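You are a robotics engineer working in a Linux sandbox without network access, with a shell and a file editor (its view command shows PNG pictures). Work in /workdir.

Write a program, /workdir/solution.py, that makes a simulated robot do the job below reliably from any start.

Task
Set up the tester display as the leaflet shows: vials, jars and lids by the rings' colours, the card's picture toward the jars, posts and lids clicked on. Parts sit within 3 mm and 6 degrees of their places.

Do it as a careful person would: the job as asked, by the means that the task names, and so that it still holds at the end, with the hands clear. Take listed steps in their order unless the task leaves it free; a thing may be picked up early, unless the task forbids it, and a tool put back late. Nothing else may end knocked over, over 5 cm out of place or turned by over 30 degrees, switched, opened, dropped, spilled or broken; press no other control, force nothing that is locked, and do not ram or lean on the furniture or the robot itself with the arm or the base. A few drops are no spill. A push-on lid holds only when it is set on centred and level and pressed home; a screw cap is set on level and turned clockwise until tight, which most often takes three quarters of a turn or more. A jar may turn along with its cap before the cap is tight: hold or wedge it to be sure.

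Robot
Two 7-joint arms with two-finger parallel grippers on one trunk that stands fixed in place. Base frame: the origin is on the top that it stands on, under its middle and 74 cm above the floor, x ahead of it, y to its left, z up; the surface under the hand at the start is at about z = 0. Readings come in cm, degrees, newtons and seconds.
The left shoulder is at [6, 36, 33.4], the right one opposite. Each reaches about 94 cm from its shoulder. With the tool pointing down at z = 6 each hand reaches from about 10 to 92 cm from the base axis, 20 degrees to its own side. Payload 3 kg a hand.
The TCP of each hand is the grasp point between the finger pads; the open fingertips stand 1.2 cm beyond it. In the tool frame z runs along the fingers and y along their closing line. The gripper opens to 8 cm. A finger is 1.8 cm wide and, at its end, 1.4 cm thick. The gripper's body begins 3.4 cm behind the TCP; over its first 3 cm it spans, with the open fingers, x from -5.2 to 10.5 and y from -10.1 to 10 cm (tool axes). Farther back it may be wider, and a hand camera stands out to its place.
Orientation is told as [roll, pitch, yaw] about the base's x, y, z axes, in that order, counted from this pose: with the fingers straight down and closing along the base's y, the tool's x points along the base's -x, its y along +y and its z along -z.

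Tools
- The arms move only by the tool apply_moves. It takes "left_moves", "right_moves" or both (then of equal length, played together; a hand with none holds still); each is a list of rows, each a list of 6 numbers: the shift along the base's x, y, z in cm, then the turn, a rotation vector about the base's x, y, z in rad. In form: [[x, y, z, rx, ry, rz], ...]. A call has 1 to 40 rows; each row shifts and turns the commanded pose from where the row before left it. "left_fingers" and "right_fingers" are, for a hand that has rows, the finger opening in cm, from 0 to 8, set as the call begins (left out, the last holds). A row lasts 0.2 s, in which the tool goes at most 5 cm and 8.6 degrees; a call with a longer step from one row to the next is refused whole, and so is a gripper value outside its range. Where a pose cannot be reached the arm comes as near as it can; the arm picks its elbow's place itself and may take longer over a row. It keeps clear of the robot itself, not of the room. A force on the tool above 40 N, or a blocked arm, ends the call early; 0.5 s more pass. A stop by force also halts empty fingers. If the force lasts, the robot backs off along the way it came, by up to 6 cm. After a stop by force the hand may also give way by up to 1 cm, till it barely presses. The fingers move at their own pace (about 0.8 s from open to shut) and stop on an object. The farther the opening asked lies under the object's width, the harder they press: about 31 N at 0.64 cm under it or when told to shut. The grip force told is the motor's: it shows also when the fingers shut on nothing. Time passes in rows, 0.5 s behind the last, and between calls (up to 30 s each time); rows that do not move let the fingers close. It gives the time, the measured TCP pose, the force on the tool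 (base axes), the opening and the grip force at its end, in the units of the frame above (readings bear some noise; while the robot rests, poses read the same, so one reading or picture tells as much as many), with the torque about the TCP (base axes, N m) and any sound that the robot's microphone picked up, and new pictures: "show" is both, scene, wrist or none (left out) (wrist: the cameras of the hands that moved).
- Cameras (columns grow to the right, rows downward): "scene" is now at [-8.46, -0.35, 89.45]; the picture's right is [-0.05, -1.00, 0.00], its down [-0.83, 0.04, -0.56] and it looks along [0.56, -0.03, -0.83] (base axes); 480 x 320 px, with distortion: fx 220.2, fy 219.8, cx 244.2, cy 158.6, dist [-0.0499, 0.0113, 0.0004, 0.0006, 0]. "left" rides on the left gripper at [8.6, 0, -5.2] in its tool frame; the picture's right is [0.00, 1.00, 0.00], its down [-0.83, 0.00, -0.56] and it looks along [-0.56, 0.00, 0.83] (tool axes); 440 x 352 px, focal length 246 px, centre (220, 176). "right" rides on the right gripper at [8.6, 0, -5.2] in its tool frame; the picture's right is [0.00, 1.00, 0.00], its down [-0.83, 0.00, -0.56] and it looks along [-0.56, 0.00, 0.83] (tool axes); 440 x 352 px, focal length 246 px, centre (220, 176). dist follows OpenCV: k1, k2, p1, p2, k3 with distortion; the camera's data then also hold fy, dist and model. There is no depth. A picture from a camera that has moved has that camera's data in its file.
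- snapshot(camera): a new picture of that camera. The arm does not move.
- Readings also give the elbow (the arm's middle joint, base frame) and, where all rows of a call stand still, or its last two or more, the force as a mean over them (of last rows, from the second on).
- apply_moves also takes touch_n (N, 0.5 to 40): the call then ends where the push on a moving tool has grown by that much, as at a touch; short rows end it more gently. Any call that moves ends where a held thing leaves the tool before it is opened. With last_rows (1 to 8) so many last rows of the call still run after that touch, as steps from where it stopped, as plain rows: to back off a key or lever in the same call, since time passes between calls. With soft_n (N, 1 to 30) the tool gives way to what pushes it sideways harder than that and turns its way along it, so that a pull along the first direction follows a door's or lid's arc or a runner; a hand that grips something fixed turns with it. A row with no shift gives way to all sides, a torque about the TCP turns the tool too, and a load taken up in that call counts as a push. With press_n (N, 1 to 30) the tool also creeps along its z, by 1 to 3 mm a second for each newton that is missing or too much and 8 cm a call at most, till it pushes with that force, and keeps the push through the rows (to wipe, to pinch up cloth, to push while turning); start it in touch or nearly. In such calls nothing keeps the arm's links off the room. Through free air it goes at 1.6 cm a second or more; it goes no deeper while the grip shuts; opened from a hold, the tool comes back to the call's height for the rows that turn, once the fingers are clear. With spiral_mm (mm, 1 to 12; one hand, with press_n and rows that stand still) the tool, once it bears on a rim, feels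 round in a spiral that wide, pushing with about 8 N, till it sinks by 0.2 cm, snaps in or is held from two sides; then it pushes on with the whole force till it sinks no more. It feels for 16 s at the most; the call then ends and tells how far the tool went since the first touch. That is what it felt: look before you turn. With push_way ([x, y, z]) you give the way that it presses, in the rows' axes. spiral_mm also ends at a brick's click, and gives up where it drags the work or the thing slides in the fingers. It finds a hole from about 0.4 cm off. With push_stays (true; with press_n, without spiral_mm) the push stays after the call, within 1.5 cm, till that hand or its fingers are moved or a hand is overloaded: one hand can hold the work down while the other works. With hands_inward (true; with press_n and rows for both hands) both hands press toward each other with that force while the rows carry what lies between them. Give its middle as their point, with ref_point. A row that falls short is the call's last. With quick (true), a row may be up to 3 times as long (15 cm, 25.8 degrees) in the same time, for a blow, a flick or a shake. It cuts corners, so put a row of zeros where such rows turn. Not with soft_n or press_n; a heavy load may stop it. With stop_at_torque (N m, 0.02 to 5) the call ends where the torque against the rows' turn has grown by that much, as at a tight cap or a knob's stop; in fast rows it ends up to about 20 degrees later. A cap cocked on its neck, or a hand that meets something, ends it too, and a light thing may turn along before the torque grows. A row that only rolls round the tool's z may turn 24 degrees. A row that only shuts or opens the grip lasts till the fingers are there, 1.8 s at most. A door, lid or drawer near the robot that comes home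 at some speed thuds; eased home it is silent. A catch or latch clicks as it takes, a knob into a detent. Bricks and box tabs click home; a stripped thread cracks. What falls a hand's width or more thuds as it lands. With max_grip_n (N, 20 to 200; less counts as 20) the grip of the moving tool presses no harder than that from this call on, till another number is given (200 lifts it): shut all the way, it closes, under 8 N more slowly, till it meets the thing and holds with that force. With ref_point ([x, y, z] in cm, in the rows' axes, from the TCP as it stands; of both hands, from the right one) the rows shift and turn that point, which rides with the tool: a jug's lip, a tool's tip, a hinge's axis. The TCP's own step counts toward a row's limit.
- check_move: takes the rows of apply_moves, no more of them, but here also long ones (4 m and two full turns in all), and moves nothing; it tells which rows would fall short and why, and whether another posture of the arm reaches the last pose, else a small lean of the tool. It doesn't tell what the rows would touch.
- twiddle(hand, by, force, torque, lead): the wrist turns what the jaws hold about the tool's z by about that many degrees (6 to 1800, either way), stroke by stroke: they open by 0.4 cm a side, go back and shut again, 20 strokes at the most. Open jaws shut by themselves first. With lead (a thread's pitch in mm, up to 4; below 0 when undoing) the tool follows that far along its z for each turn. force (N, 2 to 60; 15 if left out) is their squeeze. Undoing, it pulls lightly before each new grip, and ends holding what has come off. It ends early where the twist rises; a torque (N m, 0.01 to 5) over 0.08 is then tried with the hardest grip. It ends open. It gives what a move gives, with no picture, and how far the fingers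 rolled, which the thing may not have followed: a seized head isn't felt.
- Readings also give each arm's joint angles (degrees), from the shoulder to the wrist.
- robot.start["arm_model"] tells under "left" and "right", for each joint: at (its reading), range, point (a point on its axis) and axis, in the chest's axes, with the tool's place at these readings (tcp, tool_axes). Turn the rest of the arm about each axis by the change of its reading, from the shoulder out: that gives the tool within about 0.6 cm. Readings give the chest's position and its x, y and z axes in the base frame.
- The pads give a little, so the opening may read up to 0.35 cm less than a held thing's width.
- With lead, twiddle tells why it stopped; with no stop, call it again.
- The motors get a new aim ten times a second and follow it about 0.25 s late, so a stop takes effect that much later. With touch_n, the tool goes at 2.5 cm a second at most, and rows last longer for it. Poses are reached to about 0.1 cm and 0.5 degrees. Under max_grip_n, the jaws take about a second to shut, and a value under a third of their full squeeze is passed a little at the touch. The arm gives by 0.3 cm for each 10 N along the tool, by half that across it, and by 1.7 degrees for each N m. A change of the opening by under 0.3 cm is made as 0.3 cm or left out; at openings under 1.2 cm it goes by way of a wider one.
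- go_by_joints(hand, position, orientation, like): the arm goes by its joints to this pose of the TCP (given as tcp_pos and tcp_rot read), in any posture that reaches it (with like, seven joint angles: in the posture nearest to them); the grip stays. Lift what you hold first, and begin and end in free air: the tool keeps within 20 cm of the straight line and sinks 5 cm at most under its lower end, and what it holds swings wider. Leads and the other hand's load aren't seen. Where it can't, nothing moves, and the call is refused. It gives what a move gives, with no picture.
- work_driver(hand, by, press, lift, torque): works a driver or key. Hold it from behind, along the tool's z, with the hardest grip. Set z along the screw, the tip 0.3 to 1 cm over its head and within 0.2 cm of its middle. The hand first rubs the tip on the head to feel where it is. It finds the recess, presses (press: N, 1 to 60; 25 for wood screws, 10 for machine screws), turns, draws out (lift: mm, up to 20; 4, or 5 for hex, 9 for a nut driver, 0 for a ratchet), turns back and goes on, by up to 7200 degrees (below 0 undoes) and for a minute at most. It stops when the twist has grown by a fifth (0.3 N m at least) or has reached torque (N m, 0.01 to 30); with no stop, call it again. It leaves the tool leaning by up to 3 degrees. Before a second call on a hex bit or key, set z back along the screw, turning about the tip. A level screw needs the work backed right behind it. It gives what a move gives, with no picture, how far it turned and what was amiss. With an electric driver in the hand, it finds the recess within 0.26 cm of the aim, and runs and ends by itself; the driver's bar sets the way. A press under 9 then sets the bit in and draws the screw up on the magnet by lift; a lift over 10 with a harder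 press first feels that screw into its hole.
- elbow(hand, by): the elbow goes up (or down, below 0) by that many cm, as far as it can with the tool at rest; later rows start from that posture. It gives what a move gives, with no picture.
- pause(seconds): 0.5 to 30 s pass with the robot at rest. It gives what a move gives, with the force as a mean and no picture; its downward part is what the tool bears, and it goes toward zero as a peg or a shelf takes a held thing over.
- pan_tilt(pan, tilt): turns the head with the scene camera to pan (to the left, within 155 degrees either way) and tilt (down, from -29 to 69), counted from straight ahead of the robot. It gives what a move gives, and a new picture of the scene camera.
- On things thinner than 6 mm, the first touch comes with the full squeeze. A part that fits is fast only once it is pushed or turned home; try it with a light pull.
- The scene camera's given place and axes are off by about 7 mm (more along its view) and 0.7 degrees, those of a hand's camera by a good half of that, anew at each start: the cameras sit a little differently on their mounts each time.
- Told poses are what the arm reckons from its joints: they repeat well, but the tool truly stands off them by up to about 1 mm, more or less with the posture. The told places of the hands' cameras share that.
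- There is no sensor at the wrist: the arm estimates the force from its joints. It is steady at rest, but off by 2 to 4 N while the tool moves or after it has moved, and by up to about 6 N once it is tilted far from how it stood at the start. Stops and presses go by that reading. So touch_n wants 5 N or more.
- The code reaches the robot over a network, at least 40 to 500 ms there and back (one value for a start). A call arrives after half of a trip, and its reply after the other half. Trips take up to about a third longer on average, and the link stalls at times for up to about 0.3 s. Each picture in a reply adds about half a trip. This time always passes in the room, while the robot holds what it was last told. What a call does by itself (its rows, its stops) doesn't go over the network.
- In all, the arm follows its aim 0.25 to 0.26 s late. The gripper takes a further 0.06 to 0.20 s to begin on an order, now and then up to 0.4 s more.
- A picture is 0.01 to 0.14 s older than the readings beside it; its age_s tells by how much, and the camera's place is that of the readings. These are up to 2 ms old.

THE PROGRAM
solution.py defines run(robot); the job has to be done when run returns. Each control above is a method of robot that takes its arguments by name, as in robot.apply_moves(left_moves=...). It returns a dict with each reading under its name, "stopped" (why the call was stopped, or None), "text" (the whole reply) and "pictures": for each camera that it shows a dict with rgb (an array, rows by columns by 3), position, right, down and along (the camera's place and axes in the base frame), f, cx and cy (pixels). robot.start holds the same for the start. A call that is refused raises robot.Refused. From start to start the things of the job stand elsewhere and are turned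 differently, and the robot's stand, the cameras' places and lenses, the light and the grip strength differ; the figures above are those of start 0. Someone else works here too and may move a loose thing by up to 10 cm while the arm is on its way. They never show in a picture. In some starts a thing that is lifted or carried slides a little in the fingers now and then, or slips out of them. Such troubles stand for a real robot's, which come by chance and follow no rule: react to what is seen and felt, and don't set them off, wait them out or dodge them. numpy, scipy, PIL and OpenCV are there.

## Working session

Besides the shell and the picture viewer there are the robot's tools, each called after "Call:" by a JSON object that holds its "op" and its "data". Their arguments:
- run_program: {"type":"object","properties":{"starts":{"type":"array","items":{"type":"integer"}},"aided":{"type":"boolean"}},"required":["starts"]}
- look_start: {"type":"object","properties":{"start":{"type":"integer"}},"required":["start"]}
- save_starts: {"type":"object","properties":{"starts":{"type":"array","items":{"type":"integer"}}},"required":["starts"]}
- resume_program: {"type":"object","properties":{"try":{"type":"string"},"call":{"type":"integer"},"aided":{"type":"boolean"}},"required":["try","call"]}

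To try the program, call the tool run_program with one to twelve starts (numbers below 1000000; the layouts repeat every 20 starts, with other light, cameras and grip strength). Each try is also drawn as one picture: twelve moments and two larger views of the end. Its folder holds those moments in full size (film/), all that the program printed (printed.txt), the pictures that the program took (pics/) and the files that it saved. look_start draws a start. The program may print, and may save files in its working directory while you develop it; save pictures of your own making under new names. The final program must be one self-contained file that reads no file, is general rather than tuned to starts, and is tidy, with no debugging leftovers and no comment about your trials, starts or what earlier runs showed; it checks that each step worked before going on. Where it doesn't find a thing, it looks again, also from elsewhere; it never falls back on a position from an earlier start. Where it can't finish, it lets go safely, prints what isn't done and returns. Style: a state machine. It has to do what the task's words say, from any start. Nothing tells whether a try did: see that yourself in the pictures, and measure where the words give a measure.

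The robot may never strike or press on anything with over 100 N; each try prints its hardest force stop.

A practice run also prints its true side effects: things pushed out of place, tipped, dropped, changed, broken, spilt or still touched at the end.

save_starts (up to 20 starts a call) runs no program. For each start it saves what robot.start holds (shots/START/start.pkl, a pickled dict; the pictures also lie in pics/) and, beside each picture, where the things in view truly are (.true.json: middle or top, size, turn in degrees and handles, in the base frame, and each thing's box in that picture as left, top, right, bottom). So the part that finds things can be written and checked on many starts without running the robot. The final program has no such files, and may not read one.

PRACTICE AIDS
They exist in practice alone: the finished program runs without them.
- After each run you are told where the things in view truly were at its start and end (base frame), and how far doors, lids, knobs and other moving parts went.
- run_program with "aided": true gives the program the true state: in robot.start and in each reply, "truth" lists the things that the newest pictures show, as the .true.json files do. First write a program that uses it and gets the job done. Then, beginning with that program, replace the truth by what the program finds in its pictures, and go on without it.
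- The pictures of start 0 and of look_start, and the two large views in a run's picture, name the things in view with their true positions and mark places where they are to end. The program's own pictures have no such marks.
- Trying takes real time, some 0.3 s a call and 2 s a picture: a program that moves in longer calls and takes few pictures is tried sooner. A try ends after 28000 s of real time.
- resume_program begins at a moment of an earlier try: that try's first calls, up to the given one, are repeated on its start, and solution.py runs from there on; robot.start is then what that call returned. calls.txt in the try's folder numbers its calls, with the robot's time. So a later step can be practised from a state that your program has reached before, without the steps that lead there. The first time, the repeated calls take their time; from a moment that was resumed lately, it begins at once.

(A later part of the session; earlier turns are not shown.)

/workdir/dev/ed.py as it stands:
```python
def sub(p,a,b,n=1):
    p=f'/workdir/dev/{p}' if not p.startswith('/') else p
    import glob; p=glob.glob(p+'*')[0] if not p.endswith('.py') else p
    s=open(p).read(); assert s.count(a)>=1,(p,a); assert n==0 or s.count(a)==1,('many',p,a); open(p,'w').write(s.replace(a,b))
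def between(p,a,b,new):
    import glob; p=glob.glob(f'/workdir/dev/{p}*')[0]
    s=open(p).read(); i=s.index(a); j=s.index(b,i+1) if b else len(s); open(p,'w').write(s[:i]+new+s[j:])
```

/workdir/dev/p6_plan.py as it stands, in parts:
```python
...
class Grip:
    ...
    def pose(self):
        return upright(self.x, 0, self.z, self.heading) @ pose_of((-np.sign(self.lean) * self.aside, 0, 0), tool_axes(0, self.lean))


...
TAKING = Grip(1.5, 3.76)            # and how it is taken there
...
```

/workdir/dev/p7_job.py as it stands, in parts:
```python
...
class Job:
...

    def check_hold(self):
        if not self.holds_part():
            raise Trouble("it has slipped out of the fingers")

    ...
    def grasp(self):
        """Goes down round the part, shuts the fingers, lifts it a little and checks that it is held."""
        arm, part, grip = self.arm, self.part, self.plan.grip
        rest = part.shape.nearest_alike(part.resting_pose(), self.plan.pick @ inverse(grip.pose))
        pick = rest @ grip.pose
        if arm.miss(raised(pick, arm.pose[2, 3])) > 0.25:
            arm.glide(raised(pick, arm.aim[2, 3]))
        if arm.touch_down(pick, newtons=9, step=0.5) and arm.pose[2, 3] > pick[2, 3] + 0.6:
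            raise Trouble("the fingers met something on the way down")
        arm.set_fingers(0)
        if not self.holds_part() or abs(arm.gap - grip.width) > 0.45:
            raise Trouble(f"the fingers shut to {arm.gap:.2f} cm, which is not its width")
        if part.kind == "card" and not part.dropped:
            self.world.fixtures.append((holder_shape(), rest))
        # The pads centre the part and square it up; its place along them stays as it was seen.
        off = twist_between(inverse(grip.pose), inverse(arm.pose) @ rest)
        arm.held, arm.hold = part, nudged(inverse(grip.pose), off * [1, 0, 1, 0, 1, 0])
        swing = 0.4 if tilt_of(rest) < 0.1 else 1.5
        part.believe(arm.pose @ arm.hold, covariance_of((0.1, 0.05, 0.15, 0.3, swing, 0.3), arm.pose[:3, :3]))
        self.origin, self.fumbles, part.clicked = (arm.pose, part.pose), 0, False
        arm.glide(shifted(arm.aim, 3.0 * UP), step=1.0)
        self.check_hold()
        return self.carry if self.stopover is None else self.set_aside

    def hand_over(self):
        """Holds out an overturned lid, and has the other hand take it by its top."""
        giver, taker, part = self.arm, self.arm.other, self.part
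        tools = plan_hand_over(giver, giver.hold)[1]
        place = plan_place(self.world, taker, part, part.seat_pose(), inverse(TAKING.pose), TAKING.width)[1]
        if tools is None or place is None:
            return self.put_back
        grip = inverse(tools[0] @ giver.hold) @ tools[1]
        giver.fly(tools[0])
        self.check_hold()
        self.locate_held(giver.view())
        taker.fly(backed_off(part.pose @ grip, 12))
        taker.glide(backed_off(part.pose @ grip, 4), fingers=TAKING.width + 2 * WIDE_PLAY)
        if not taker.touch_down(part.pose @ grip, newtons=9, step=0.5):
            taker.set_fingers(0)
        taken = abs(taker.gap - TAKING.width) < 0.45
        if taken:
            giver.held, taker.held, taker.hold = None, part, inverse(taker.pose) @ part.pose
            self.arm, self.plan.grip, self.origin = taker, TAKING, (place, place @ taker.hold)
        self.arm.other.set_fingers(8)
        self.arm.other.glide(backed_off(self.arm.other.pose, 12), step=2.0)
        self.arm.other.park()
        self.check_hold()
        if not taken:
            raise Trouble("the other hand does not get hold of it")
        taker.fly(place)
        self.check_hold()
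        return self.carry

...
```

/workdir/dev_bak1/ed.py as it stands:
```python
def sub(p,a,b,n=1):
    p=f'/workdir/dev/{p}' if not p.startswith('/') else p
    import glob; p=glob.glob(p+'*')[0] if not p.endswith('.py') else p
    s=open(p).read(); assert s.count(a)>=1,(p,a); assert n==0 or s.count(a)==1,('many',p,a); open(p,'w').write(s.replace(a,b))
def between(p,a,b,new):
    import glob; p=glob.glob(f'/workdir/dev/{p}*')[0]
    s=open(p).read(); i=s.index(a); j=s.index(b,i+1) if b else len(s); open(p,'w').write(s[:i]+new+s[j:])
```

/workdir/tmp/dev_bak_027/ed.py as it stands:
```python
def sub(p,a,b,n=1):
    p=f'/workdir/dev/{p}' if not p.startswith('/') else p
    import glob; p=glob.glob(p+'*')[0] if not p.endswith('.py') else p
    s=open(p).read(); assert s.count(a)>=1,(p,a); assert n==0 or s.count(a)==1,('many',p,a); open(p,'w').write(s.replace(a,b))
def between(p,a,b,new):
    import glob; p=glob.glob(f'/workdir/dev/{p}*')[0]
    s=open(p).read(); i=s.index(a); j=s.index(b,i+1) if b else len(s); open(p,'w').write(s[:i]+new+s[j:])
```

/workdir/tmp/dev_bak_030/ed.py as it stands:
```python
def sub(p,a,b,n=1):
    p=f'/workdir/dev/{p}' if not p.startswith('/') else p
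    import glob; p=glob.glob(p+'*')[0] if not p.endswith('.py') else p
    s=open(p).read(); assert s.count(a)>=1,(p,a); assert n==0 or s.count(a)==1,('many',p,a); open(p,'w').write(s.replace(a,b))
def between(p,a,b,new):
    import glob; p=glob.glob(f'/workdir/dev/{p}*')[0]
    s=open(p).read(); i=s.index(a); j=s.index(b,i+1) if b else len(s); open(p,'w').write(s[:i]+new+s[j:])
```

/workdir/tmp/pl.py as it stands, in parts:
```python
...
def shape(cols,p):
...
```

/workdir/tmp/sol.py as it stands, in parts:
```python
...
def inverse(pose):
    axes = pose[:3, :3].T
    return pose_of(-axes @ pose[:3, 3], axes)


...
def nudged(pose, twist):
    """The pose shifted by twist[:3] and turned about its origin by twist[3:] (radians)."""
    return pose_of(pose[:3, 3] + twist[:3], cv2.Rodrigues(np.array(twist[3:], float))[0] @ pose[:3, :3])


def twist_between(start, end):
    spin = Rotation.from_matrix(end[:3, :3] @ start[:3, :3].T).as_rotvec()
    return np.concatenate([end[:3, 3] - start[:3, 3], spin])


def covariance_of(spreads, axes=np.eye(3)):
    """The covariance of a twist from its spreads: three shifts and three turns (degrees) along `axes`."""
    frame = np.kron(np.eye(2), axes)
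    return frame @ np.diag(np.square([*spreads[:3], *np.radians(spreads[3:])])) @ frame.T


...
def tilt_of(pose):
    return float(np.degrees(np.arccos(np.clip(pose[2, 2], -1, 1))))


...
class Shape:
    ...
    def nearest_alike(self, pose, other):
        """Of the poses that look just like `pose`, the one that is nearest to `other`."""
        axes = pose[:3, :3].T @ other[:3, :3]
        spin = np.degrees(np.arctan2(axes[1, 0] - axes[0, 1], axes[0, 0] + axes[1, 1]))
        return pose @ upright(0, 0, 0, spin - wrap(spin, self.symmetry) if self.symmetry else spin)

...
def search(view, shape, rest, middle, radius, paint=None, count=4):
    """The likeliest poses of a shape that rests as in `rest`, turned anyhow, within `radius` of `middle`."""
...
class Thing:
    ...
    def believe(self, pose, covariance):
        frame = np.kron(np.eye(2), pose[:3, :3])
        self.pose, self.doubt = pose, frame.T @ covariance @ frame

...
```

View /workdir/runs/031_start67/film.png

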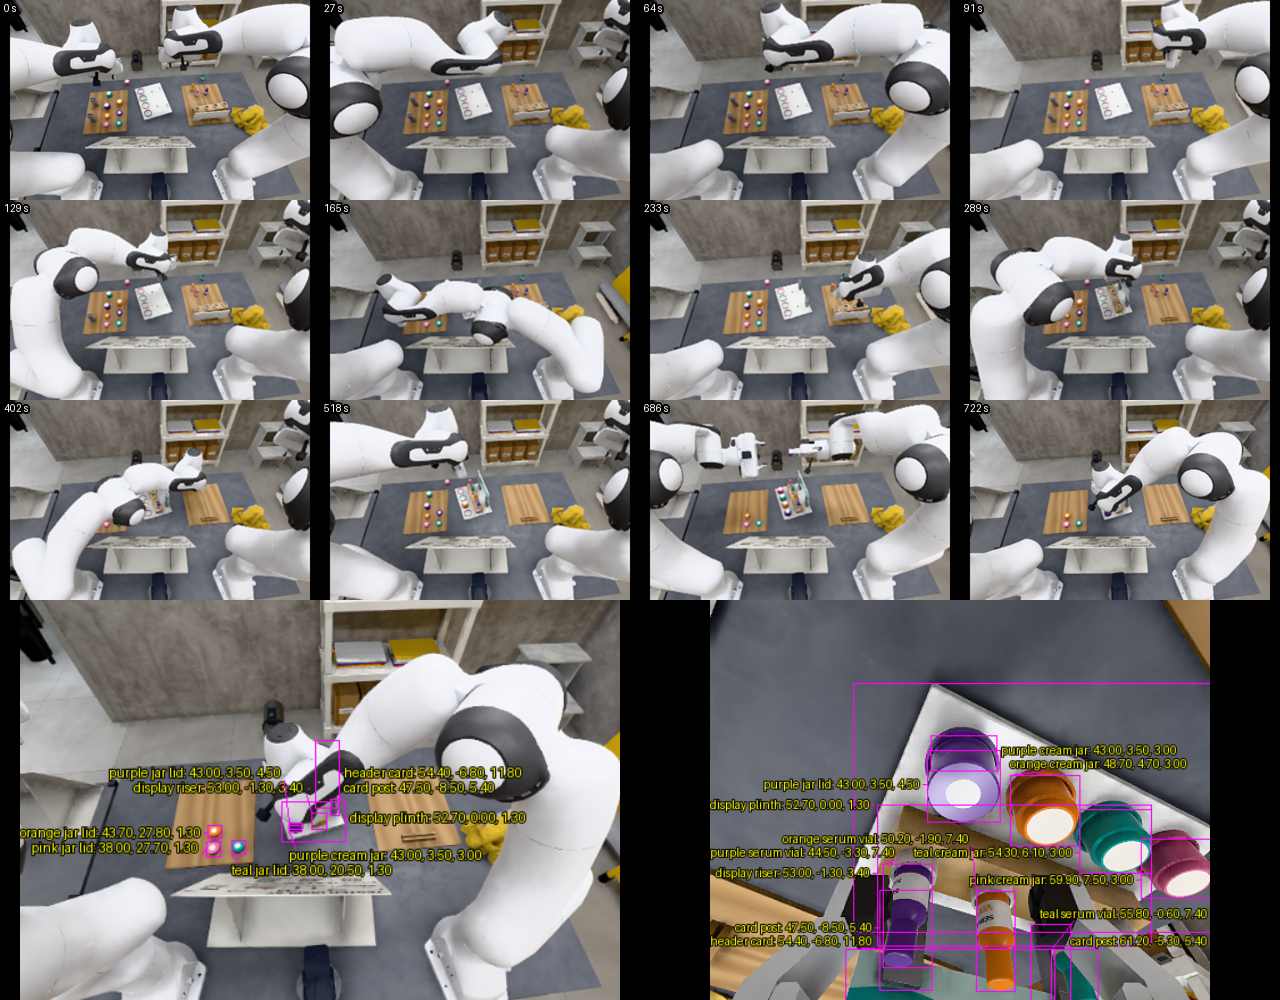

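```bash
cd /workdir/dev; cat > e.py <<'E'
from ed import *
sub('p7','''        # The pads centre the part and square it up; its place along them stays as it was seen.
        off = twist_between(inverse(grip.pose), inverse(arm.pose) @ rest)
        arm.held, arm.hold = part, nudged(inverse(grip.pose), off * [1, 0, 1, 0, 1, 0])
        swing = 0.4 if tilt_of(rest) < 0.1 else 1.5
        part.believe(arm.pose @ arm.hold, covariance_of((0.1, 0.05, 0.15, 0.3, swing, 0.3), arm.pose[:3, :3]))
''','''        self.take_hold(rest)
''')
sub('p7','''    def check_hold(self):
''','''    def take_hold(self, pose):
        """Notes that the fingers have shut on the part at a pose. They centre it and square it up between them."""
        arm, planned = self.arm, inverse(self.plan.grip.pose)
        off, swing = twist_between(planned, inverse(arm.pose) @ pose), 0.4 if tilt_of(pose) < 0.1 else 1.5
        arm.held, arm.hold = self.part, nudged(planned, off * [1, 0, 1, 0, 1, 0])
        self.part.believe(arm.pose @ arm.hold, covariance_of((0.1, 0.05, 0.15, 0.3, swing, 0.3), arm.pose[:3, :3]))

    def check_hold(self):
''')
sub('p7','''            giver.held, taker.held, taker.hold = None, part, inverse(taker.pose) @ part.pose
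            self.arm, self.plan.grip, self.origin = taker, TAKING, (place, place @ taker.hold)
''','''            giver.held, self.arm, self.plan.grip = None, taker, TAKING
            self.take_hold(part.shape.nearest_alike(part.pose, taker.pose @ inverse(TAKING.pose)))
            self.origin = place, place @ taker.hold
''')
E
python3 e.py; cd ..; python3 - <<'E'
import glob,re,os,collections
seen={}
for d in sorted(glob.glob('runs/0[123]*')):
    if not os.path.exists(d+'/log.txt'): continue
    s=d.split('start')[1]
    if d[5:8] in('025','026'): continue
    for l in open(d+'/log.txt'):
        m=re.search(r'held (.*?) q(\S+) v\S+ meas \[(.*?)\].*used \[(.*?)\]',l)
        if m:
            u=[float(x) for x in m.group(4).split()]
            if max(abs(u[0]),abs(u[2]))>0.5: seen.setdefault(s,set()).add(('slide',m.group(1),round(u[2],1)))
        m=re.search(r'TROUBLE \w+ (.*?) (the \w+ hand was stopped.*left the tool|it has slipped)',l)
        if m: seen.setdefault(s,set()).add(('out',m.group(1)))
for s in sorted(seen,key=int): print(s,sorted(seen[s]))
E
```

```text
0 [('slide', 'card', 0.5)]
5 [('slide', 'teal lid', 1.2)]
7 [('slide', 'teal vial', 1.5)]
11 [('out', 'orange jar')]
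13 [('out', 'pink jar'), ('out', 'purple jar')]
20 [('slide', 'orange vial', -0.1), ('slide', 'orange vial', 0.1)]
24 [('out', 'orange vial'), ('out', 'purple lid')]
25 [('out', 'teal lid')]
37 [('out', 'pink lid')]
40 [('out', 'post')]
42 [('out', 'teal vial'), ('slide', 'post', -0.4), ('slide', 'post', 1.0), ('slide', 'teal vial', -0.0)]
44 [('slide', 'purple vial', -0.1), ('slide', 'purple vial', 0.1)]
47 [('slide', 'post', -0.8), ('slide', 'post', -0.7), ('slide', 'post', -0.4), ('slide', 'post', -0.2), ('slide', 'post', 0.3)]
53 [('out', 'pink vial'), ('out', 'purple lid')]
54 [('out', 'post')]
55 [('out', 'teal jar')]
58 [('out', 'post')]
62 [('slide', 'post', 3.0)]
63 [('out', 'pink jar'), ('slide', 'orange vial', 1.6)]
67 [('out', 'purple lid'), ('out', 'riser')]
69 [('slide', 'post', 1.8)]
73 [('slide', 'orange vial', 2.1)]
```

```bash
cd /workdir/dev && ls && cat build.sh && cat tail.py && wc -l p*.py
```

```text
build.sh
col.py
d1.py
d10.py
d11.py
d12.py
d13.py
d14.py
d15.py
d2.py
d3.py
d4.py
d5.py
d6.py
d7.py
d8.py
d9.py
e.py
e1.py
e10.py
e11.py
e12.py
e13.py
e2.py
e3.py
e4.py
e5.py
e6.py
e7.py
e8.py
e9.py
ed.py
inner.py
ins.py
lg.sh
lib.py
meas0.py
meas1.py
meas2.py
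mont.py
moved.py
p1_geom.py
p2_parts.py
p3_vision.py
p4_arm.py
p5_world.py
p6_plan.py
p7_job.py
s_align.py
s_held.py
sim_plan.py
t.py
t1.py
t2.py
t3.py
t_box.py
t_card.py
t_feat.py
t_fit.py
t_lying.py
t_parts.py
t_post.py
t_post2.py
t_post3.py
t_post4.py
t_post5.py
t_riser.py
t_riser2.py
t_scene.py
tail.py
tune.py
xlib.py
#!/bin/bash
# usage: build.sh [final] [extra python line]
cd /workdir
if [ "$1" = final ]; then cat dev/p[0-9]_*.py > solution.py; else cat dev/p[0-9]_*.py dev/tail.py > solution.py; echo "$1" >> solution.py; fi
python3 -m pyflakes solution.py 2>/dev/null | head; python3 -c "import ast;ast.parse(open('solution.py').read())"; wc -l solution.py


# ---- development instrumentation (not part of the final program)
import pickle as _pickle, time as _time, os as _os, traceback as _tb, sys as _sys
np.set_printoptions(precision=2, suppress=True, linewidth=220)
_LOG = open('log.txt', 'w'); _T0 = _time.time(); _REC = []; _PIC = [0]; _CALL = [0]; _SIMT = [0.0]
def _log(*a):
    print(f'[{_CALL[0]:3d} {_SIMT[0]:5.0f}s r{_time.time()-_T0:4.0f}]', *a, file=_LOG, flush=True)
def _ps(p):
    return f'({p[0,3]:.2f},{p[1,3]:.2f},{p[2,3]:.2f}) y{yaw_of(p):.1f} t{tilt_of(p):.1f}'
class _Proxy:
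    def __init__(s, r): s._r = r; s.start = r.start; s.Refused = r.Refused
    def __getattr__(s, name):
        f = getattr(s._r, name)
        def call(**k):
            rep = f(**k); _CALL[0] += 1
            if rep.get('t') is not None: _SIMT[0] = rep['t']
            h = k.get('hand') or ('left' if 'left_moves' in k else 'right' if 'right_moves' in k else None)
            if h:
                o = {a: b for a, b in k.items() if 'moves' not in a and a not in ('hand', 'position', 'orientation', 'like')}
                n = len(k.get(h + '_moves', []))
                _log('   ', name[:5], h[0], n, o or '', rep[h+'_tcp_pos'], rep[h+'_tcp_rot'], 'F', rep[h+'_wrist_force'], 'g', rep[h+'_finger_gap'], 'J', [round(a) for a in rep[h+'_joint angles']], 'ez', rep[h+'_elbow'][2],
                     'STOP ' + str(rep['stopped']) if rep['stopped'] else '', 'HEARD ' + str(rep['heard']) if rep.get('heard') else '')
                if 'out of reach' in rep['text'] or 'spiral_mm' in k: _log('      TEXT', rep['text'][-400:].replace('\n', ' | '))
            for c, p in (rep.get('pictures') or {}).items():
                _PIC[0] += 1; p['n'] = _PIC[0]; _log('    pic', _PIC[0], c)
            return rep
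        return call
_view_init = View.__init__
def _vi(self, picture, gains, mount=None):
    _view_init(self, picture, gains, mount); self.n = picture.get('n'); self.gains = gains; self.mount = mount
View.__init__ = _vi
def _wrap(cls, name, after):
    f = getattr(cls, name)
    def g(self, *a, **k):
        r = f(self, *a, **k); after(self, r, *a, **k); return r
    g.__name__ = name; setattr(cls, name, g)
_JOB = [None]
def _rec(kind, view, thing, m):
    j = _JOB[0]
    _REC.append(dict(kind=kind, n=view.n, cam=j.arm.name if j.arm else None, gains=view.gains, mount=view.mount, thing=str(thing), pose=m.pose, q=m.quality, v=m.in_view, tool=j.arm.pose if j.arm else None, gap=j.arm.gap if j.arm else None, state=j.state_name,
                     target=thing is j.part, others=[(str(t), t.pose) for t in (j.world.plinth, *j.world.parts) if t.score and t is not thing]))
def _am(self, m, view, thing, *a, **k):
    _rec('match', view, thing, m)
    if thing is _JOB[0].part or thing.placed or thing is self.plinth or (m.in_view >= .4 and m.quality < .55):
        _log('  match', view.n, thing, f'q{m.quality:.2f} v{m.in_view:.2f}', _ps(m.pose), 'd', twist_between(thing.pose, m.pose)[:3])
_wrap(World, 'match', _am)
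def _af(self, m, view, thing, *a, **k):
    _rec('find', view, thing, m); _log('  find', view.n, thing, f'q{m.quality:.2f} v{m.in_view:.2f}', _ps(m.pose) if m.score else '')
_wrap(World, 'find', _af)
def _ao(self, r, m):
    j = _JOB[0]
    if j.arm and j.arm.held is self:
        f = np.kron(np.eye(2), j.arm.pose[:3, :3].T); sc = np.array([1, 1, 1, 57.3, 57.3, 57.3]); p0 = j.arm.pose @ j.arm.hold
        _log('  held', self, f'q{m.quality:.2f} v{m.in_view:.2f}', 'meas', f @ twist_between(p0, m.pose) * sc, 'sd', np.sqrt(np.diag(f @ m.covariance @ f.T)) * sc, 'used', f @ twist_between(p0, self.pose) * sc)
        class V: n = _PIC[0]; gains = j.arm.gains; mount = j.arm.mount
        _rec('held', V, self, m)
_wrap(Thing, 'observe', _ao)
_play = Arm.play
def _pl(self, rows, fingers=None, **o):
    aim = self.aim
    for row in rows: aim = nudged(aim, np.array(row))
    rep = _play(self, rows, fingers, **o)
    if not rep['stopped'] and 'press_n' not in o: _ERR.append((_CALL[0], self.name, _JOB[0].state_name, twist_between(aim, self.pose)))
    return rep
Arm.play = _pl; _ERR = []
_calibrate = calibrate
def calibrate(views, shape, guesses):
    mount, pose = _calibrate(views, shape, guesses)
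    ms = [fit(v, shape, v.pose @ inverse(v.told @ mount) @ pose, covariance_of((1, 1, 1, 1.5, 1.5, 3))) for v in views]
    _log('  calib', mount[:3, 3], np.degrees(Rotation.from_matrix(mount[:3, :3]).as_rotvec()), _ps(pose), [round(float(m.quality), 2) for m in ms], views[0].gains)
    for v, m in zip(views, ms): _log('     res', twist_between(m.pose, v.pose @ inverse(v.told @ mount) @ pose) * [1, 1, 1, 57.3, 57.3, 57.3])
    return mount, pose
_plan_transfer = plan_transfer
def plan_transfer(world, arms, thing, *a, **k):
    t = _time.time(); p = _plan_transfer(world, arms, thing, *a, **k)
    _log('  plan', thing, _ps(thing.pose), p and (p.arm.name, tuple(vars(p.grip).values()), round(heading_of(p.pick)), round(heading_of(p.place)), round(p.cost, 2)), f'{_time.time()-t:.1f}s')
    return p
_plan_detour = plan_detour
def plan_detour(world, arms, thing, spots):
    t = _time.time(); p = _plan_detour(world, arms, thing, spots)
    _log('  detour', thing, len(spots), 'spots', p is not None and _ps(p), f'{_time.time()-t:.1f}s'); return p
_STATES = [n for n in 'survey_table calibrate_cameras find_parts choose_part size_up approach grasp carry align insert press release verify recover put_back inspect_display finish set_aside find_stopover draw_back hand_over'.split() if hasattr(Job, n)]
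class _Stop(BaseException): pass
def _state(name):
    f = getattr(Job, name)
    def g(self):
        self.state_name = name
        extra = f'h{self.part.pose[2,3]-self.part.seat_pose()[2,3]:.2f} off {(self.part.pose[:2,3]-self.part.seat_pose()[:2,3])}' if name in ('press', 'release', 'verify') or (name == 'recover' and self.arm and self.arm.held) else ''
        _log('==', name, self.part, extra)
        if name in ('choose_part', 'recover', 'carry', 'find_parts'):
            r = self.robot; self.robot = None
            for a in self.arms: a.robot = None
            _save(self, name)
            self.robot = r
            for a in self.arms: a.robot = r
        if _STOP(self, name): raise _Stop()
        try: return f(self)
        except Trouble as e:
            _log('!! TROUBLE', name, self.part, e); raise
    g.__name__ = name; setattr(Job, name, g)
class _P(_pickle.Pickler):
    def persistent_id(self, o):
        if isinstance(o, type) and o.__name__ in globals() and globals()[o.__name__] is o: return o.__name__
        if isinstance(o, dict) and o and isinstance(next(iter(o.values())), Outline): return 'dict'
class _U(_pickle.Unpickler):
    def persistent_load(self, k): return {} if k == 'dict' else globals()[k]
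def _save(job, name):
    if name != 'carry':
        with open(f'state_{_CALL[0]:04d}.pkl', 'wb') as f: _P(f).dump((job, name, _CALL[0], _PIC[0]))
for _n in _STATES: _state(_n)
_DROPS = {}; _RNG = np.random.default_rng()
_cross = Job.cross_over
def _ct(self, goal):
    if self.state_name == 'carry' and self.part.kind in _DROPS and not getattr(self.part, 'forced', False):
        self.part.forced = True; arm = self.arm
        height = plan_route(arm, goal, self.world.bodies(arm.held))
        path = arm.line(arm.aim, raised(arm.aim, height), 3.0) + arm.line(raised(arm.aim, height), raised(goal, height), 3.0)[1:]
        rows = [twist_between(*p) for p in zip(path, path[1:])]
        k = min(len(rows) - 1, int(_RNG.integers(*_DROPS[self.part.kind])))
        if k: arm.play(rows[:k])
        arm.play(rows[k:k + 3], fingers=arm.gap + 1.0); arm.set_fingers(0)
        _log('FORCED DROP', self.part, k, len(rows))
        raise Trouble('practice drop')
    return _cross(self, goal)
Job.cross_over = _ct
_STOP = lambda job, name: False
_RESUME = None
def run(robot):
    r = _Proxy(robot)
    try:
        if _RESUME:
            job, name, _CALL[0], _ = _U(open(_RESUME, 'rb')).load(); job.robot = r
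            for a in job.arms: a.robot = r
            job.arms[1].other, job.arms[0].other = job.arms
            for t in job.world.parts:
                mk = globals()[t.kind + '_shape']; t.shape = mk(t.colour) if t.colour else mk()
            job.world.plinth.shape = plinth_shape([p.colour for p in job.world.parts if p.kind == 'jar'])
            job.world.fixtures[:3] = [(s, p) for s, (_, p) in zip((SHOULDER, SHOULDER, NECK), job.world.fixtures)]
            job.survey_table = getattr(job, name)
        else:
            job = Job(r)
        _JOB[0] = job; job.run()
    except _Stop: print('stopped early')
    except Exception: _tb.print_exc(file=_LOG); _tb.print_exc(file=_sys.stdout)
    finally:
        j = _JOB[0]
        if j and j.world:
            for t in (j.world.plinth, *j.world.parts): _log('END', t, t.placed, round(t.score, 2), t.pose is not None and (t.middle, _ps(t.pose)))
        _pickle.dump(_REC, open('rec.pkl', 'wb')); _pickle.dump(_ERR, open('err.pkl', 'wb')); _LOG.flush()
        print(f'calls {_CALL[0]} pics {_PIC[0]} sim {_SIMT[0]:.0f}s real {_time.time()-_T0:.0f}s')
   253 p1_geom.py
   103 p2_parts.py
   380 p3_vision.py
   199 p4_arm.py
   333 p5_world.py
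   241 p6_plan.py
   546 p7_job.py
  2055 total
```

```bash
cd /workdir/dev && cat p7_job.py
```

```text
# -------------------------------------------------------------------------------------- job

MOST_TRIES = 10                     # troubles with one part before it is given up
HOVERS = (2.5, 0.9)                 # a held part is measured this far above its seat's rim


class Job:
    """The state machine: each state is a method that returns the next one."""

    def __init__(self, robot):
        self.robot = robot
        self.arms = [Arm(robot, name) for name in ("left", "right")]
        self.arms[1].other, self.arms[0].other = self.arms
        self.arm = self.world = self.part = self.plan = None
        self.goal = None            # the tool's pose with the part in its seat
        self.stopover = None        # where the part is set down first, if it cannot go straight to its seat
        self.origin = None          # the poses of the tool and the part when that was taken
        self.setbacks = self.fumbles = 0        # troubles in all, and since the part was taken
        self.ready = self.inspected = False

    def run(self):
        state = self.survey_table
        while state:
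            try:
                state = state()
            except (Trouble, self.robot.Refused) as trouble:
                print(f"{state.__name__} ({self.part or 'table'}): {trouble}")
                self.setbacks += 1
                state = self.recover if self.setbacks < 60 else self.finish if state != self.finish else None

    # Helpers

    def use(self, arm):
        for other in self.arms:
            if other is not arm:
                other.park()
        self.arm = arm

    def scene_view(self):
        self.use(None)
        picture = self.robot.snapshot(camera="scene")["pictures"]["scene"]
        rgb = np.asarray(picture["rgb"])
        return View(picture, white_balance(rgb[len(rgb) // 3:, rgb.shape[1] // 4:-rgb.shape[1] // 4]))

    def go_to_look(self, point, distance, lean, headings, arms=None):
        """Brings a hand's camera to where it sees a point; tells whether any can get there."""
        choice = plan_look(self.world, arms or self.arms, point, distance, lean, headings)
        if choice:
            self.use(choice[0])
            self.arm.fly(choice[1])
            self.arm.glide(choice[1], fingers=8)
        return bool(choice)

    def go_to_look_down(self, point, wanted):
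        """As `go_to_look`, from high up and with a heading near the wanted one."""
        return self.go_to_look(point, 38, -18, [(abs(wrap(heading - wanted)) / 180, heading) for heading in range(-180, 180, 30)])

    def holds_part(self):
        return self.arm.gap > 0.5 * self.plan.grip.width

    def take_hold(self, pose):
        """Notes that the fingers have shut on the part at a pose. They centre it and square it up between them."""
        arm, planned = self.arm, inverse(self.plan.grip.pose)
        off, swing = twist_between(planned, inverse(arm.pose) @ pose), 0.4 if tilt_of(pose) < 0.1 else 1.5
        arm.held, arm.hold = self.part, nudged(planned, off * [1, 0, 1, 0, 1, 0])
        self.part.believe(arm.pose @ arm.hold, covariance_of((0.1, 0.05, 0.15, 0.3, swing, 0.3), arm.pose[:3, :3]))

    def check_hold(self):
        if not self.holds_part():
            raise Trouble("it has slipped out of the fingers")

    def plan_for(self, part, arms):
        end = part.seat_pose() if self.stopover is None else self.stopover
        return plan_transfer(self.world, arms, part, part.resting_pose(), end)

    def track_part(self, view):
        """Brings the part's pose up to date, and those of the loose parts around it."""
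        self.world.update(view, but=self.part)
        if not self.part.score or not self.world.follow(view, self.part, careful=True):
            self.part.score = 0.0
            raise Trouble("it is not where it was")

    def locate_base(self, view, base):
        """Measures the plinth afresh in a view, then what stands between it and a seat; tells whether any shows."""
        world = self.world
        if base is world.plinth:
            match = world.match(view, base)
            if match.in_view > 0.15 and match.quality < LIKELY:
                match = world.find(view, base, base.middle, 12.0)
            below = False
        else:
            below = self.locate_base(view, base.base)
            match = world.match(view, base, SEATED if below else STANDING)
        seen = match.in_view > 0.15 and match.quality > LIKELY and np.trace(match.covariance[:2, :2]) < 0.4 ** 2
        if seen:
            world.carry_along(base, match.pose)
        return seen or below

    def locate_held(self, view):
        """Measures how the part sits in the fingers, in which it may have slid or swung."""
        arm, part = self.arm, self.part
        if part.kind == "card":
            return
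        shape, others = SHADED_POST if part.kind == "post" else part.shape, self.world.bodies(part)
        doubt = covariance_of((0.3, 0.1, 0.4, 0.6, 4, 0.6), arm.pose[:3, :3])
        match = fit(view, shape, part.pose, doubt, others)
        if match.quality < 0.75:
            starts = [shifted(arm.pose @ pose_of((x, 0, 0), turn("y", swing)) @ inverse(self.plan.grip.pose), -drop * UP)
                      for x in (0, -0.4, 0.4) for drop in (0, 0.4, 0.9, 1.5, 2.1, 2.7) for swing in (0, -10, 10)]
            moved = max((fit(view, shape, pose, doubt, others, (8, 5, 3, 2, 1.5)) for pose in starts), key=lambda match: match.score)
            match = moved if moved.quality > max(0.68, match.quality + 0.2) else match
        if match.quality > SURE:
            match.pose = shape.nearest_alike(match.pose, part.pose)
            part.observe(match)
            arm.hold = inverse(arm.pose) @ part.pose

    def has_gone_in(self):
        sink = SINKS[self.part.kind]
        return self.part.pose[2, 3] - self.part.seat_pose()[2, 3] < max(0.6 * sink, sink - 0.45)

    def cross_over(self, goal):
        """Takes the hand and its load up and over to above a pose."""
        arm = self.arm
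        height = plan_route(arm, goal, self.world.bodies(arm.held))
        for pose in (raised(arm.aim, height), raised(goal, height)):
            if arm.miss(pose) > 0.3:
                arm.glide(pose, step=3.0)
                self.check_hold()

    def let_go(self):
        """Opens the fingers and draws them off the part."""
        arm, part = self.arm, self.arm.held
        arm.set_fingers(plan_opening(arm, self.plan.grip.width, self.world.bodies(part)))
        arm.held = None
        arm.rise(apply(part.pose, part.shape.skin)[:, 2].max() + 7.0, step=2.0)

    def set_down(self, tool, rest):
        """Sets the held part down on the table or a board, where it comes to the pose `rest`."""
        self.part.tries += 1
        above = shifted(tool, (MOST_SLIDE + 1) * UP)
        self.cross_over(above)
        self.arm.lower(above)
        if not self.arm.touch_down(shifted(tool, -1.0 * UP)):
            raise Trouble("there is nothing under it to stand on")
        self.let_go()
        self.part.believe(rest, LOOSE)
        return self.choose_part

    def look_at_seat(self, view, part):
        """Measures a part that should be in its seat; None if the view does not show it there."""
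        match = self.world.match(view, part, covariance_of((0.3, 0.3, 0.2, 2, 2, 3)))
        if part.kind == "card" and shows_picture(view, match.pose) is False:
            match = fit(view, part.shape, match.pose @ upright(0, 0, 0, 180), SEATED, self.world.bodies(part))
        return match if match.quality > LIKELY and match.in_view > 0.35 else None

    # Getting ready

    def survey_table(self):
        """Finds the plinth and what is in the way, with the head's camera."""
        plinth, leaflet = plinth_shape(COLOURS).core, leaflet_shape()
        for pan, tilt in ((None, None), (0, 56), (20, 52), (-20, 52), (0, 66)):
            if pan is not None:
                self.robot.pan_tilt(pan=pan, tilt=tilt)
            scene = self.scene_view()
            found, stand = best_match(scene, plinth, (45, 0), 45), best_match(scene, leaflet, (25, 0), 45)
            if min(found.score, stand.score) > 0.72:
                break
        if found.score < SURE:
            raise Trouble("the plinth is not in sight")
        fixtures = [(SHOULDER, upright(*arm.shoulder[:2], 0)) for arm in self.arms] + [(NECK, np.eye(4))]
        fixtures += clutter_in(scene, found.pose[:2, 3])
        if stand.score > SURE:
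            fixtures.append((leaflet, stand.pose))
        self.world = World(fixtures)
        self.world.plinth.pose, self.world.plinth.score = found.pose, found.score
        return self.calibrate_cameras

    def calibrate_cameras(self):
        """Each hand looks at the plinth from several sides: that gives its camera's true place and the rings' colours."""
        world, plinth = self.world, self.world.plinth
        for arm in self.arms:
            pictures = []
            for heading, distance, lean in ((0, 34, -12), (110, 26, 0), (-125, 28, -25), (-40, 20, 8)):
                headings = [(abs(off) / 40, heading + off + 30 * self.setbacks) for off in range(-60, 61, 20)]
                if self.go_to_look(plinth.middle, distance, lean, headings, [arm]):
                    pictures.append((arm.picture(), arm.pose))
            if len(pictures) < 3:
                continue
            arm.gains = white_balance(np.hstack([picture["rgb"] for picture, _ in pictures]))
            views = [arm.view(picture) for picture, _ in pictures]
            for view, (_, pose) in zip(views, pictures):
                view.blockers = [(fingers_shape(8), pose)]
            matches = [best_match(view, plinth.shape.core, plinth.middle, 12.0) for view in views]
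            seen = [(view, plinth.shape.core.nearest_alike(match.pose, plinth.pose))
                    for view, match in zip(views, matches) if match.score > SURE]
            if len(seen) < 2:
                raise Trouble(f"the {arm.name} camera does not see the plinth")
            poses = [pose for _, pose in seen]
            if not world.parts:
                flip, colours = read_rings(seen)
                poses = [pose @ upright(0, 0, 0, flip) for pose in poses]
                plinth.shape = plinth_shape(colours)
                world.list_parts(colours)
            arm.mount, plinth.pose = calibrate(views, plinth.shape, poses)
        if not world.parts:
            raise Trouble("no hand gets a look at the plinth")
        self.ready = True
        return self.find_parts

    def find_parts(self):
        """Looks for the missing parts: where they were last seen, then all over the work area."""
        world = self.world

        def spots():
            yield from [part.middle * [1, 1, 0] for part in world.parts if not part.score and part.pose is not None]
            yield from world.places_to_search(self.scene_view())

        for count, spot in enumerate(spots()):
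            if self.go_to_look_down(spot, 50 * (count + self.setbacks)):
                view = self.arm.view()
                world.update(view)
                world.scan(view, spot, 27.0)
            enough = CERTAIN if count < 4 and not self.part else SURE
            if all(part.placed or part.score > enough for part in world.parts if part.tries < MOST_TRIES):
                break
        for part in world.parts:
            part.tries += 0 if part.score else MOST_TRIES // 2
        world.footing += [part.middle[:2] for part in world.parts if part.score > CERTAIN]
        return self.choose_part

    # One part

    def choose_part(self):
        """The next part in the leaflet's order; of equals one that has fallen, else the easiest."""
        self.stopover, due = None, [part for part in self.world.parts if not part.placed]
        if not due:
            return self.inspect_display
        due = [part for part in due if part.kind == due[0].kind and part.tries < MOST_TRIES]
        if not due:
            return self.finish
        for part in due:
            self.part = part
            if not part.score:
                return self.find_parts
            if part.is_seated(part.pose) and (part.clicked or part.kind not in CLICKS):
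                return self.verify
        plans = [(self.plan_for(part, self.arms), part) for part in due]
        costs = [plan.cost - 100 * (part.dropped or tilt_of(part.pose) > 45) if plan else 100 + part.tries for plan, part in plans]
        self.part = due[int(np.argmin(costs))]
        fallen_post = self.part.kind == "post" and tilt_of(self.part.pose) > 45
        return self.size_up if self.part.kind in ("riser", "card") or fallen_post else self.approach

    def size_up(self):
        """Looks at a long part from its side, which shows both its ends, the card's picture and the post's slot."""
        part, world = self.part, self.world
        length = part.pose[:3, 2 if tilt_of(part.pose) > 45 else 0]
        headings = [(abs(off) / 30 + 0.3 * (side == (90 if part.tries % 2 else -90)),
                     np.degrees(np.arctan2(length[1], length[0])) + side + off) for side in (90, -90) for off in range(-45, 46, 15)]
        if not self.go_to_look(part.middle, 27, {"riser": -15, "card": 0, "post": 8}[part.kind], headings):
            raise Trouble("no hand gets a look at it")
        view = self.arm.view()
        world.update(view, but=part)
        if not world.discover(view, part, part.middle, 12.0):
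            part.score = 0.0
            raise Trouble("it is not where it was")
        if part.kind == "card":
            facing = shows_picture(view, part.pose)
            if facing is None:
                raise Trouble("its faces are not in view")
            part.pose = part.pose @ upright(0, 0, 0, 0 if facing else 180)
        return self.approach

    def find_stopover(self):
        """Looks for a bare spot for a part that cannot go straight to its seat, or for a loose one in its way."""
        part, world = self.part, self.world
        middle = (part.middle + 10 * unit(world.plinth.middle - part.middle)) * [1, 1, 0]
        if not self.go_to_look_down(middle, 70 * self.setbacks):
            raise Trouble("no hand gets a look at it")
        view = self.arm.view()
        self.track_part(view)
        if self.plan_for(part, self.arms):
            return self.approach
        beside = [other for other in world.parts if other.score and other.colour and not other.placed and other is not part
                  and np.linalg.norm(other.middle - part.middle) < part.shape.radius + 4.5]
        for thing in [part, *sorted(beside, key=lambda other: np.linalg.norm(other.middle - part.middle))]:
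            spots = bare_spots(view, world.footing, middle, 24.0, np.hypot(*np.sort(thing.shape.half)[1:]))
            spots = [spot for spot in spots if thing is part or np.linalg.norm(spot - part.middle) > 12]
            self.stopover = plan_detour(world, self.arms, thing, spots)
            if self.stopover is not None:
                self.part = thing
                return self.approach
        raise Trouble("no grip is free and in reach")

    def approach(self):
        """Comes down over the part in two stages, looking at each, and follows it if it is being moved."""
        part, world = self.part, self.world
        for stage, above in enumerate((10.0, 2.2, 2.2, 2.2, 2.2)):
            plan = self.plan_for(part, [self.arm] if stage else self.arms)
            if plan is None:
                if not stage and self.stopover is None and part.kind != "card":
                    return self.find_stopover
                raise Trouble("no grip is free and in reach")
            self.use(plan.arm)
            self.plan, arm, expected = plan, plan.arm, part.pose
            pose = raised(plan.pick, apply(part.pose, part.shape.skin)[:, 2].max() + above)
            if not stage:
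                backed = shifted(pose, -8 * pose[:3, 2] * [1, 1, 0])        # a camera that leans far looks over the part
                if (pose @ CAMERA_IN_TOOL)[2, 2] > -0.55 and np.isfinite(stance_cost(arm, backed, hand_shapes(8), world.bodies())):
                    pose = backed
                arm.fly(pose)
                arm.glide(pose, fingers=8)
            else:
                if arm.miss(raised(pose, arm.pose[2, 3])) > 2.0:
                    height = plan_route(arm, pose, world.bodies())
                    arm.rise(height)
                    arm.glide(raised(pose, height))
                arm.glide(pose, step=1.5, fingers=plan.opening)
            self.track_part(arm.view())
            shift = part.shape.separation(expected, part.pose)
            if shift > 2.5 and part.kind in ("riser", "card"):
                raise Trouble("it has been moved")
            if stage and shift < 0.4:
                return self.grasp
        raise Trouble("it does not stay in place")

    def grasp(self):
        """Goes down round the part, shuts the fingers, lifts it a little and checks that it is held."""
        arm, part, grip = self.arm, self.part, self.plan.grip
        rest = part.shape.nearest_alike(part.resting_pose(), self.plan.pick @ inverse(grip.pose))
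        pick = rest @ grip.pose
        if arm.miss(raised(pick, arm.pose[2, 3])) > 0.25:
            arm.glide(raised(pick, arm.aim[2, 3]))
        if arm.touch_down(pick, newtons=9, step=0.5) and arm.pose[2, 3] > pick[2, 3] + 0.6:
            raise Trouble("the fingers met something on the way down")
        arm.set_fingers(0)
        if not self.holds_part() or abs(arm.gap - grip.width) > 0.45:
            raise Trouble(f"the fingers shut to {arm.gap:.2f} cm, which is not its width")
        if part.kind == "card" and not part.dropped:
            self.world.fixtures.append((holder_shape(), rest))
        self.take_hold(rest)
        self.origin, self.fumbles, part.clicked = (arm.pose, part.pose), 0, False
        arm.glide(shifted(arm.aim, 3.0 * UP), step=1.0)
        self.check_hold()
        return self.carry if self.stopover is None else self.set_aside

    def hand_over(self):
        """Holds out an overturned lid, and has the other hand take it by its top."""
        giver, taker, part = self.arm, self.arm.other, self.part
        tools = plan_hand_over(giver, giver.hold)[1]
        place = plan_place(self.world, taker, part, part.seat_pose(), inverse(TAKING.pose), TAKING.width)[1]
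        if tools is None or place is None:
            return self.put_back
        grip = inverse(tools[0] @ giver.hold) @ tools[1]
        giver.fly(tools[0])
        self.check_hold()
        self.locate_held(giver.view())
        taker.fly(backed_off(part.pose @ grip, 12))
        taker.glide(backed_off(part.pose @ grip, 4), fingers=TAKING.width + 2 * WIDE_PLAY)
        if not taker.touch_down(part.pose @ grip, newtons=9, step=0.5):
            taker.set_fingers(0)
        taken = abs(taker.gap - TAKING.width) < 0.45
        if taken:
            giver.held, self.arm, self.plan.grip = None, taker, TAKING
            self.take_hold(part.shape.nearest_alike(part.pose, taker.pose @ inverse(TAKING.pose)))
            self.origin = place, place @ taker.hold
        self.arm.other.set_fingers(8)
        self.arm.other.glide(backed_off(self.arm.other.pose, 12), step=2.0)
        self.arm.other.park()
        self.check_hold()
        if not taken:
            raise Trouble("the other hand does not get hold of it")
        taker.fly(place)
        self.check_hold()
        return self.carry

    def set_aside(self):
        """Sets the part down at its stopover, where it is easier to take."""
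        place = plan_place(self.world, self.arm, self.part, self.stopover, self.arm.hold, self.plan.grip.width)[1]
        return self.put_back if place is None else self.set_down(place, self.stopover)

    def carry(self):
        """Takes the part to above its seat."""
        arm, part = self.arm, self.part
        if is_overturned(part, arm.hold):
            return self.hand_over
        place = plan_place(self.world, arm, part, part.seat_pose(), arm.hold, self.plan.grip.width)[1]
        if place is None:
            return self.put_back
        self.cross_over(shifted(place, (SINKS[part.kind] + HOVERS[0]) * UP))
        return self.align

    def align(self):
        """Comes down over the seat in stages; at each, one picture measures both the held part and its seat."""
        arm, part, located, tried = self.arm, self.part, False, []
        for _ in range(7):
            view = arm.view()
            self.locate_held(view)
            located |= self.locate_base(view, part.base)
            if not located:
                tried.append(arm.pose)
                peek = plan_peek(self.world, arm, view, tried)
                if peek is None:
                    break
                self.cross_over(peek)
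                continue
            self.goal = part.seat_pose() @ inverse(arm.hold)
            high, low = (shifted(self.goal, (SINKS[part.kind] + above) * UP) for above in HOVERS)
            if arm.miss(low) < 0.5:
                return self.insert
            hover = high if arm.pose[2, 3] > high[2, 3] + 4.0 else low
            if arm.miss(raised(hover, arm.pose[2, 3])) > 1.0:
                if np.isinf(stance_cost(arm, self.goal, hand_shapes(arm.gap), self.world.bodies(part))):
                    return self.carry
                self.cross_over(hover)
            arm.lower(hover)
            self.check_hold()
        raise Trouble("it cannot be brought over its seat" if located else "the display is not seen where it stood")

    def insert(self):
        """Lowers the part until it touches, feels for the seat if it is on the rim, and checks the depth."""
        arm, is_card = self.arm, self.part.kind == "card"
        arm.heard_click = False
        for aside in (0, 0.2, -0.2, 0.4, -0.4) if is_card else (0,):        # a spiral would wedge the card
            goal = shifted(self.goal, aside * self.goal[:3, 1])
            near = shifted(goal, (SINKS[self.part.kind] + 0.45) * UP)
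            arm.glide(near)
            lag = 0.7 * (near - arm.pose)[:3, 3] * [1, 1, 0]        # the joints stop a little short of their aim
            arm.glide(shifted(near, lag - 0.15 * UP))
            arm.touch_down(shifted(goal, lag - 0.3 * UP))
            self.check_hold()
            if self.has_gone_in():
                break
        if not self.has_gone_in() and not is_card:
            arm.press(10, 0.2, spiral_mm=3)
            arm.press(2, 0.6)
            self.check_hold()
        if not self.has_gone_in():
            raise Trouble("it stands on the rim of its seat")
        return self.press if self.part.kind in CLICKS else self.release

    def press(self):
        """Presses a post or lid home, harder each time, until it clicks."""
        arm = self.arm
        for newtons in (11, 17, 22, 27, 30):
            if not arm.heard_click:
                arm.press(newtons, 1.2)
        arm.press(2, 0.8)
        self.part.clicked = arm.heard_click
        if not self.part.clicked:
            raise Trouble("it does not click")
        return self.release

    def release(self):
        self.let_go()
        return self.verify

    def verify(self):
        """Checks in a picture that the part sits where it should, if need be from the display's front."""
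        part, front = self.part, yaw_of(self.world.plinth.pose) + 90
        part.placed, part.pose, seen = True, part.seat_pose(), None
        at_hand = part.kind != "card" and self.arm and np.linalg.norm(self.arm.pose[:3, 3] - part.middle) < 15
        for side in (None, 0, 40, -40)[not at_hand:]:
            if side is not None:
                headings = [(abs(off) / 30, front + side + off) for off in range(-45, 46, 15)]
                if not self.go_to_look(part.middle, 25, -10, headings):
                    continue
            view = self.arm.view()
            match = self.locate_base(view, part.base) and self.look_at_seat(view, part)
            if match and part.is_seated(match.pose):
                part.pose, part.dropped = part.base.pose @ part.seat, False
                print(f"{part}: set")
                return self.choose_part
            seen = match or seen
        part.placed, part.dropped, part.score = False, True, 0.0
        if seen:
            part.observe(seen)
        raise Trouble("it does not sit in its place")

    # When something goes wrong, and the end

    def recover(self):
        """Clears the hand and begins the step anew, unless the part is still held."""
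        if not self.ready:
            return self.survey_table if self.setbacks < 4 else self.finish
        arm, part = self.arm, self.part
        if part:
            part.tries += 1
            part.shunned += (arm.pose,) if arm else ()
        if arm and arm.held:
            arm.play(STILL)
            if self.holds_part():
                self.fumbles += 1
                return self.draw_back
            arm.held, part.dropped, part.score, part.shunned = None, True, 0.0, ()
        if arm and not arm.parked:
            arm.set_fingers(arm.gap + CLOSE_PLAY)
            arm.rise(FLYING_HEIGHT, step=2.0)
        return self.choose_part

    def draw_back(self):
        """Lifts the held part clear and looks again; after a second trouble it is set down, to be taken anew."""
        arm = self.arm
        if self.fumbles > 5:
            arm.touch_down(raised(arm.pose, 0.0))
            self.let_go()
            return self.choose_part
        arm.rise(PARTS_HEIGHT, step=1.0)
        view = arm.view()
        self.locate_held(view)
        self.locate_base(view, self.part.base)
        return self.carry if self.fumbles < 2 and self.stopover is None else self.put_back

    def put_back(self):
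        """Sets the held part down where it was taken from."""
        return self.set_down(*self.origin)

    def inspect_display(self):
        """Looks the display over from the front; a part on top that no view bears out is verified anew."""
        world, self.part = self.world, None
        if self.inspected:
            return self.finish
        self.inspected, bases = True, [part.base for part in world.parts if part.placed]
        doubtful = [part for part in world.parts if part.placed and part not in bases and part.kind != "post"]
        for side in (20, -20):
            headings = [(abs(off) / 30, yaw_of(world.plinth.pose) + 90 + side + off) for off in range(-45, 46, 15)]
            if doubtful and self.go_to_look(apply(world.plinth.pose, (0, 0, 6)), 30, 0, headings):
                view = self.arm.view()
                if self.locate_base(view, world.plinth):
                    matches = [self.look_at_seat(view, part) for part in doubtful]
                    doubtful = [part for part, match in zip(doubtful, matches) if not (match and part.is_seated(match.pose))]
        for part in doubtful:
            part.placed = False
        return self.choose_part

    def finish(self):
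        if self.arm and self.arm.held:
            self.put_back()
        self.use(None)
        undone = [str(part) for part in self.world.parts if not part.placed] if self.ready else ["everything"]
        print(f"Not done: {', '.join(undone)}" if undone else "The display is set up.")


def run(robot):
    Job(robot).run()
```

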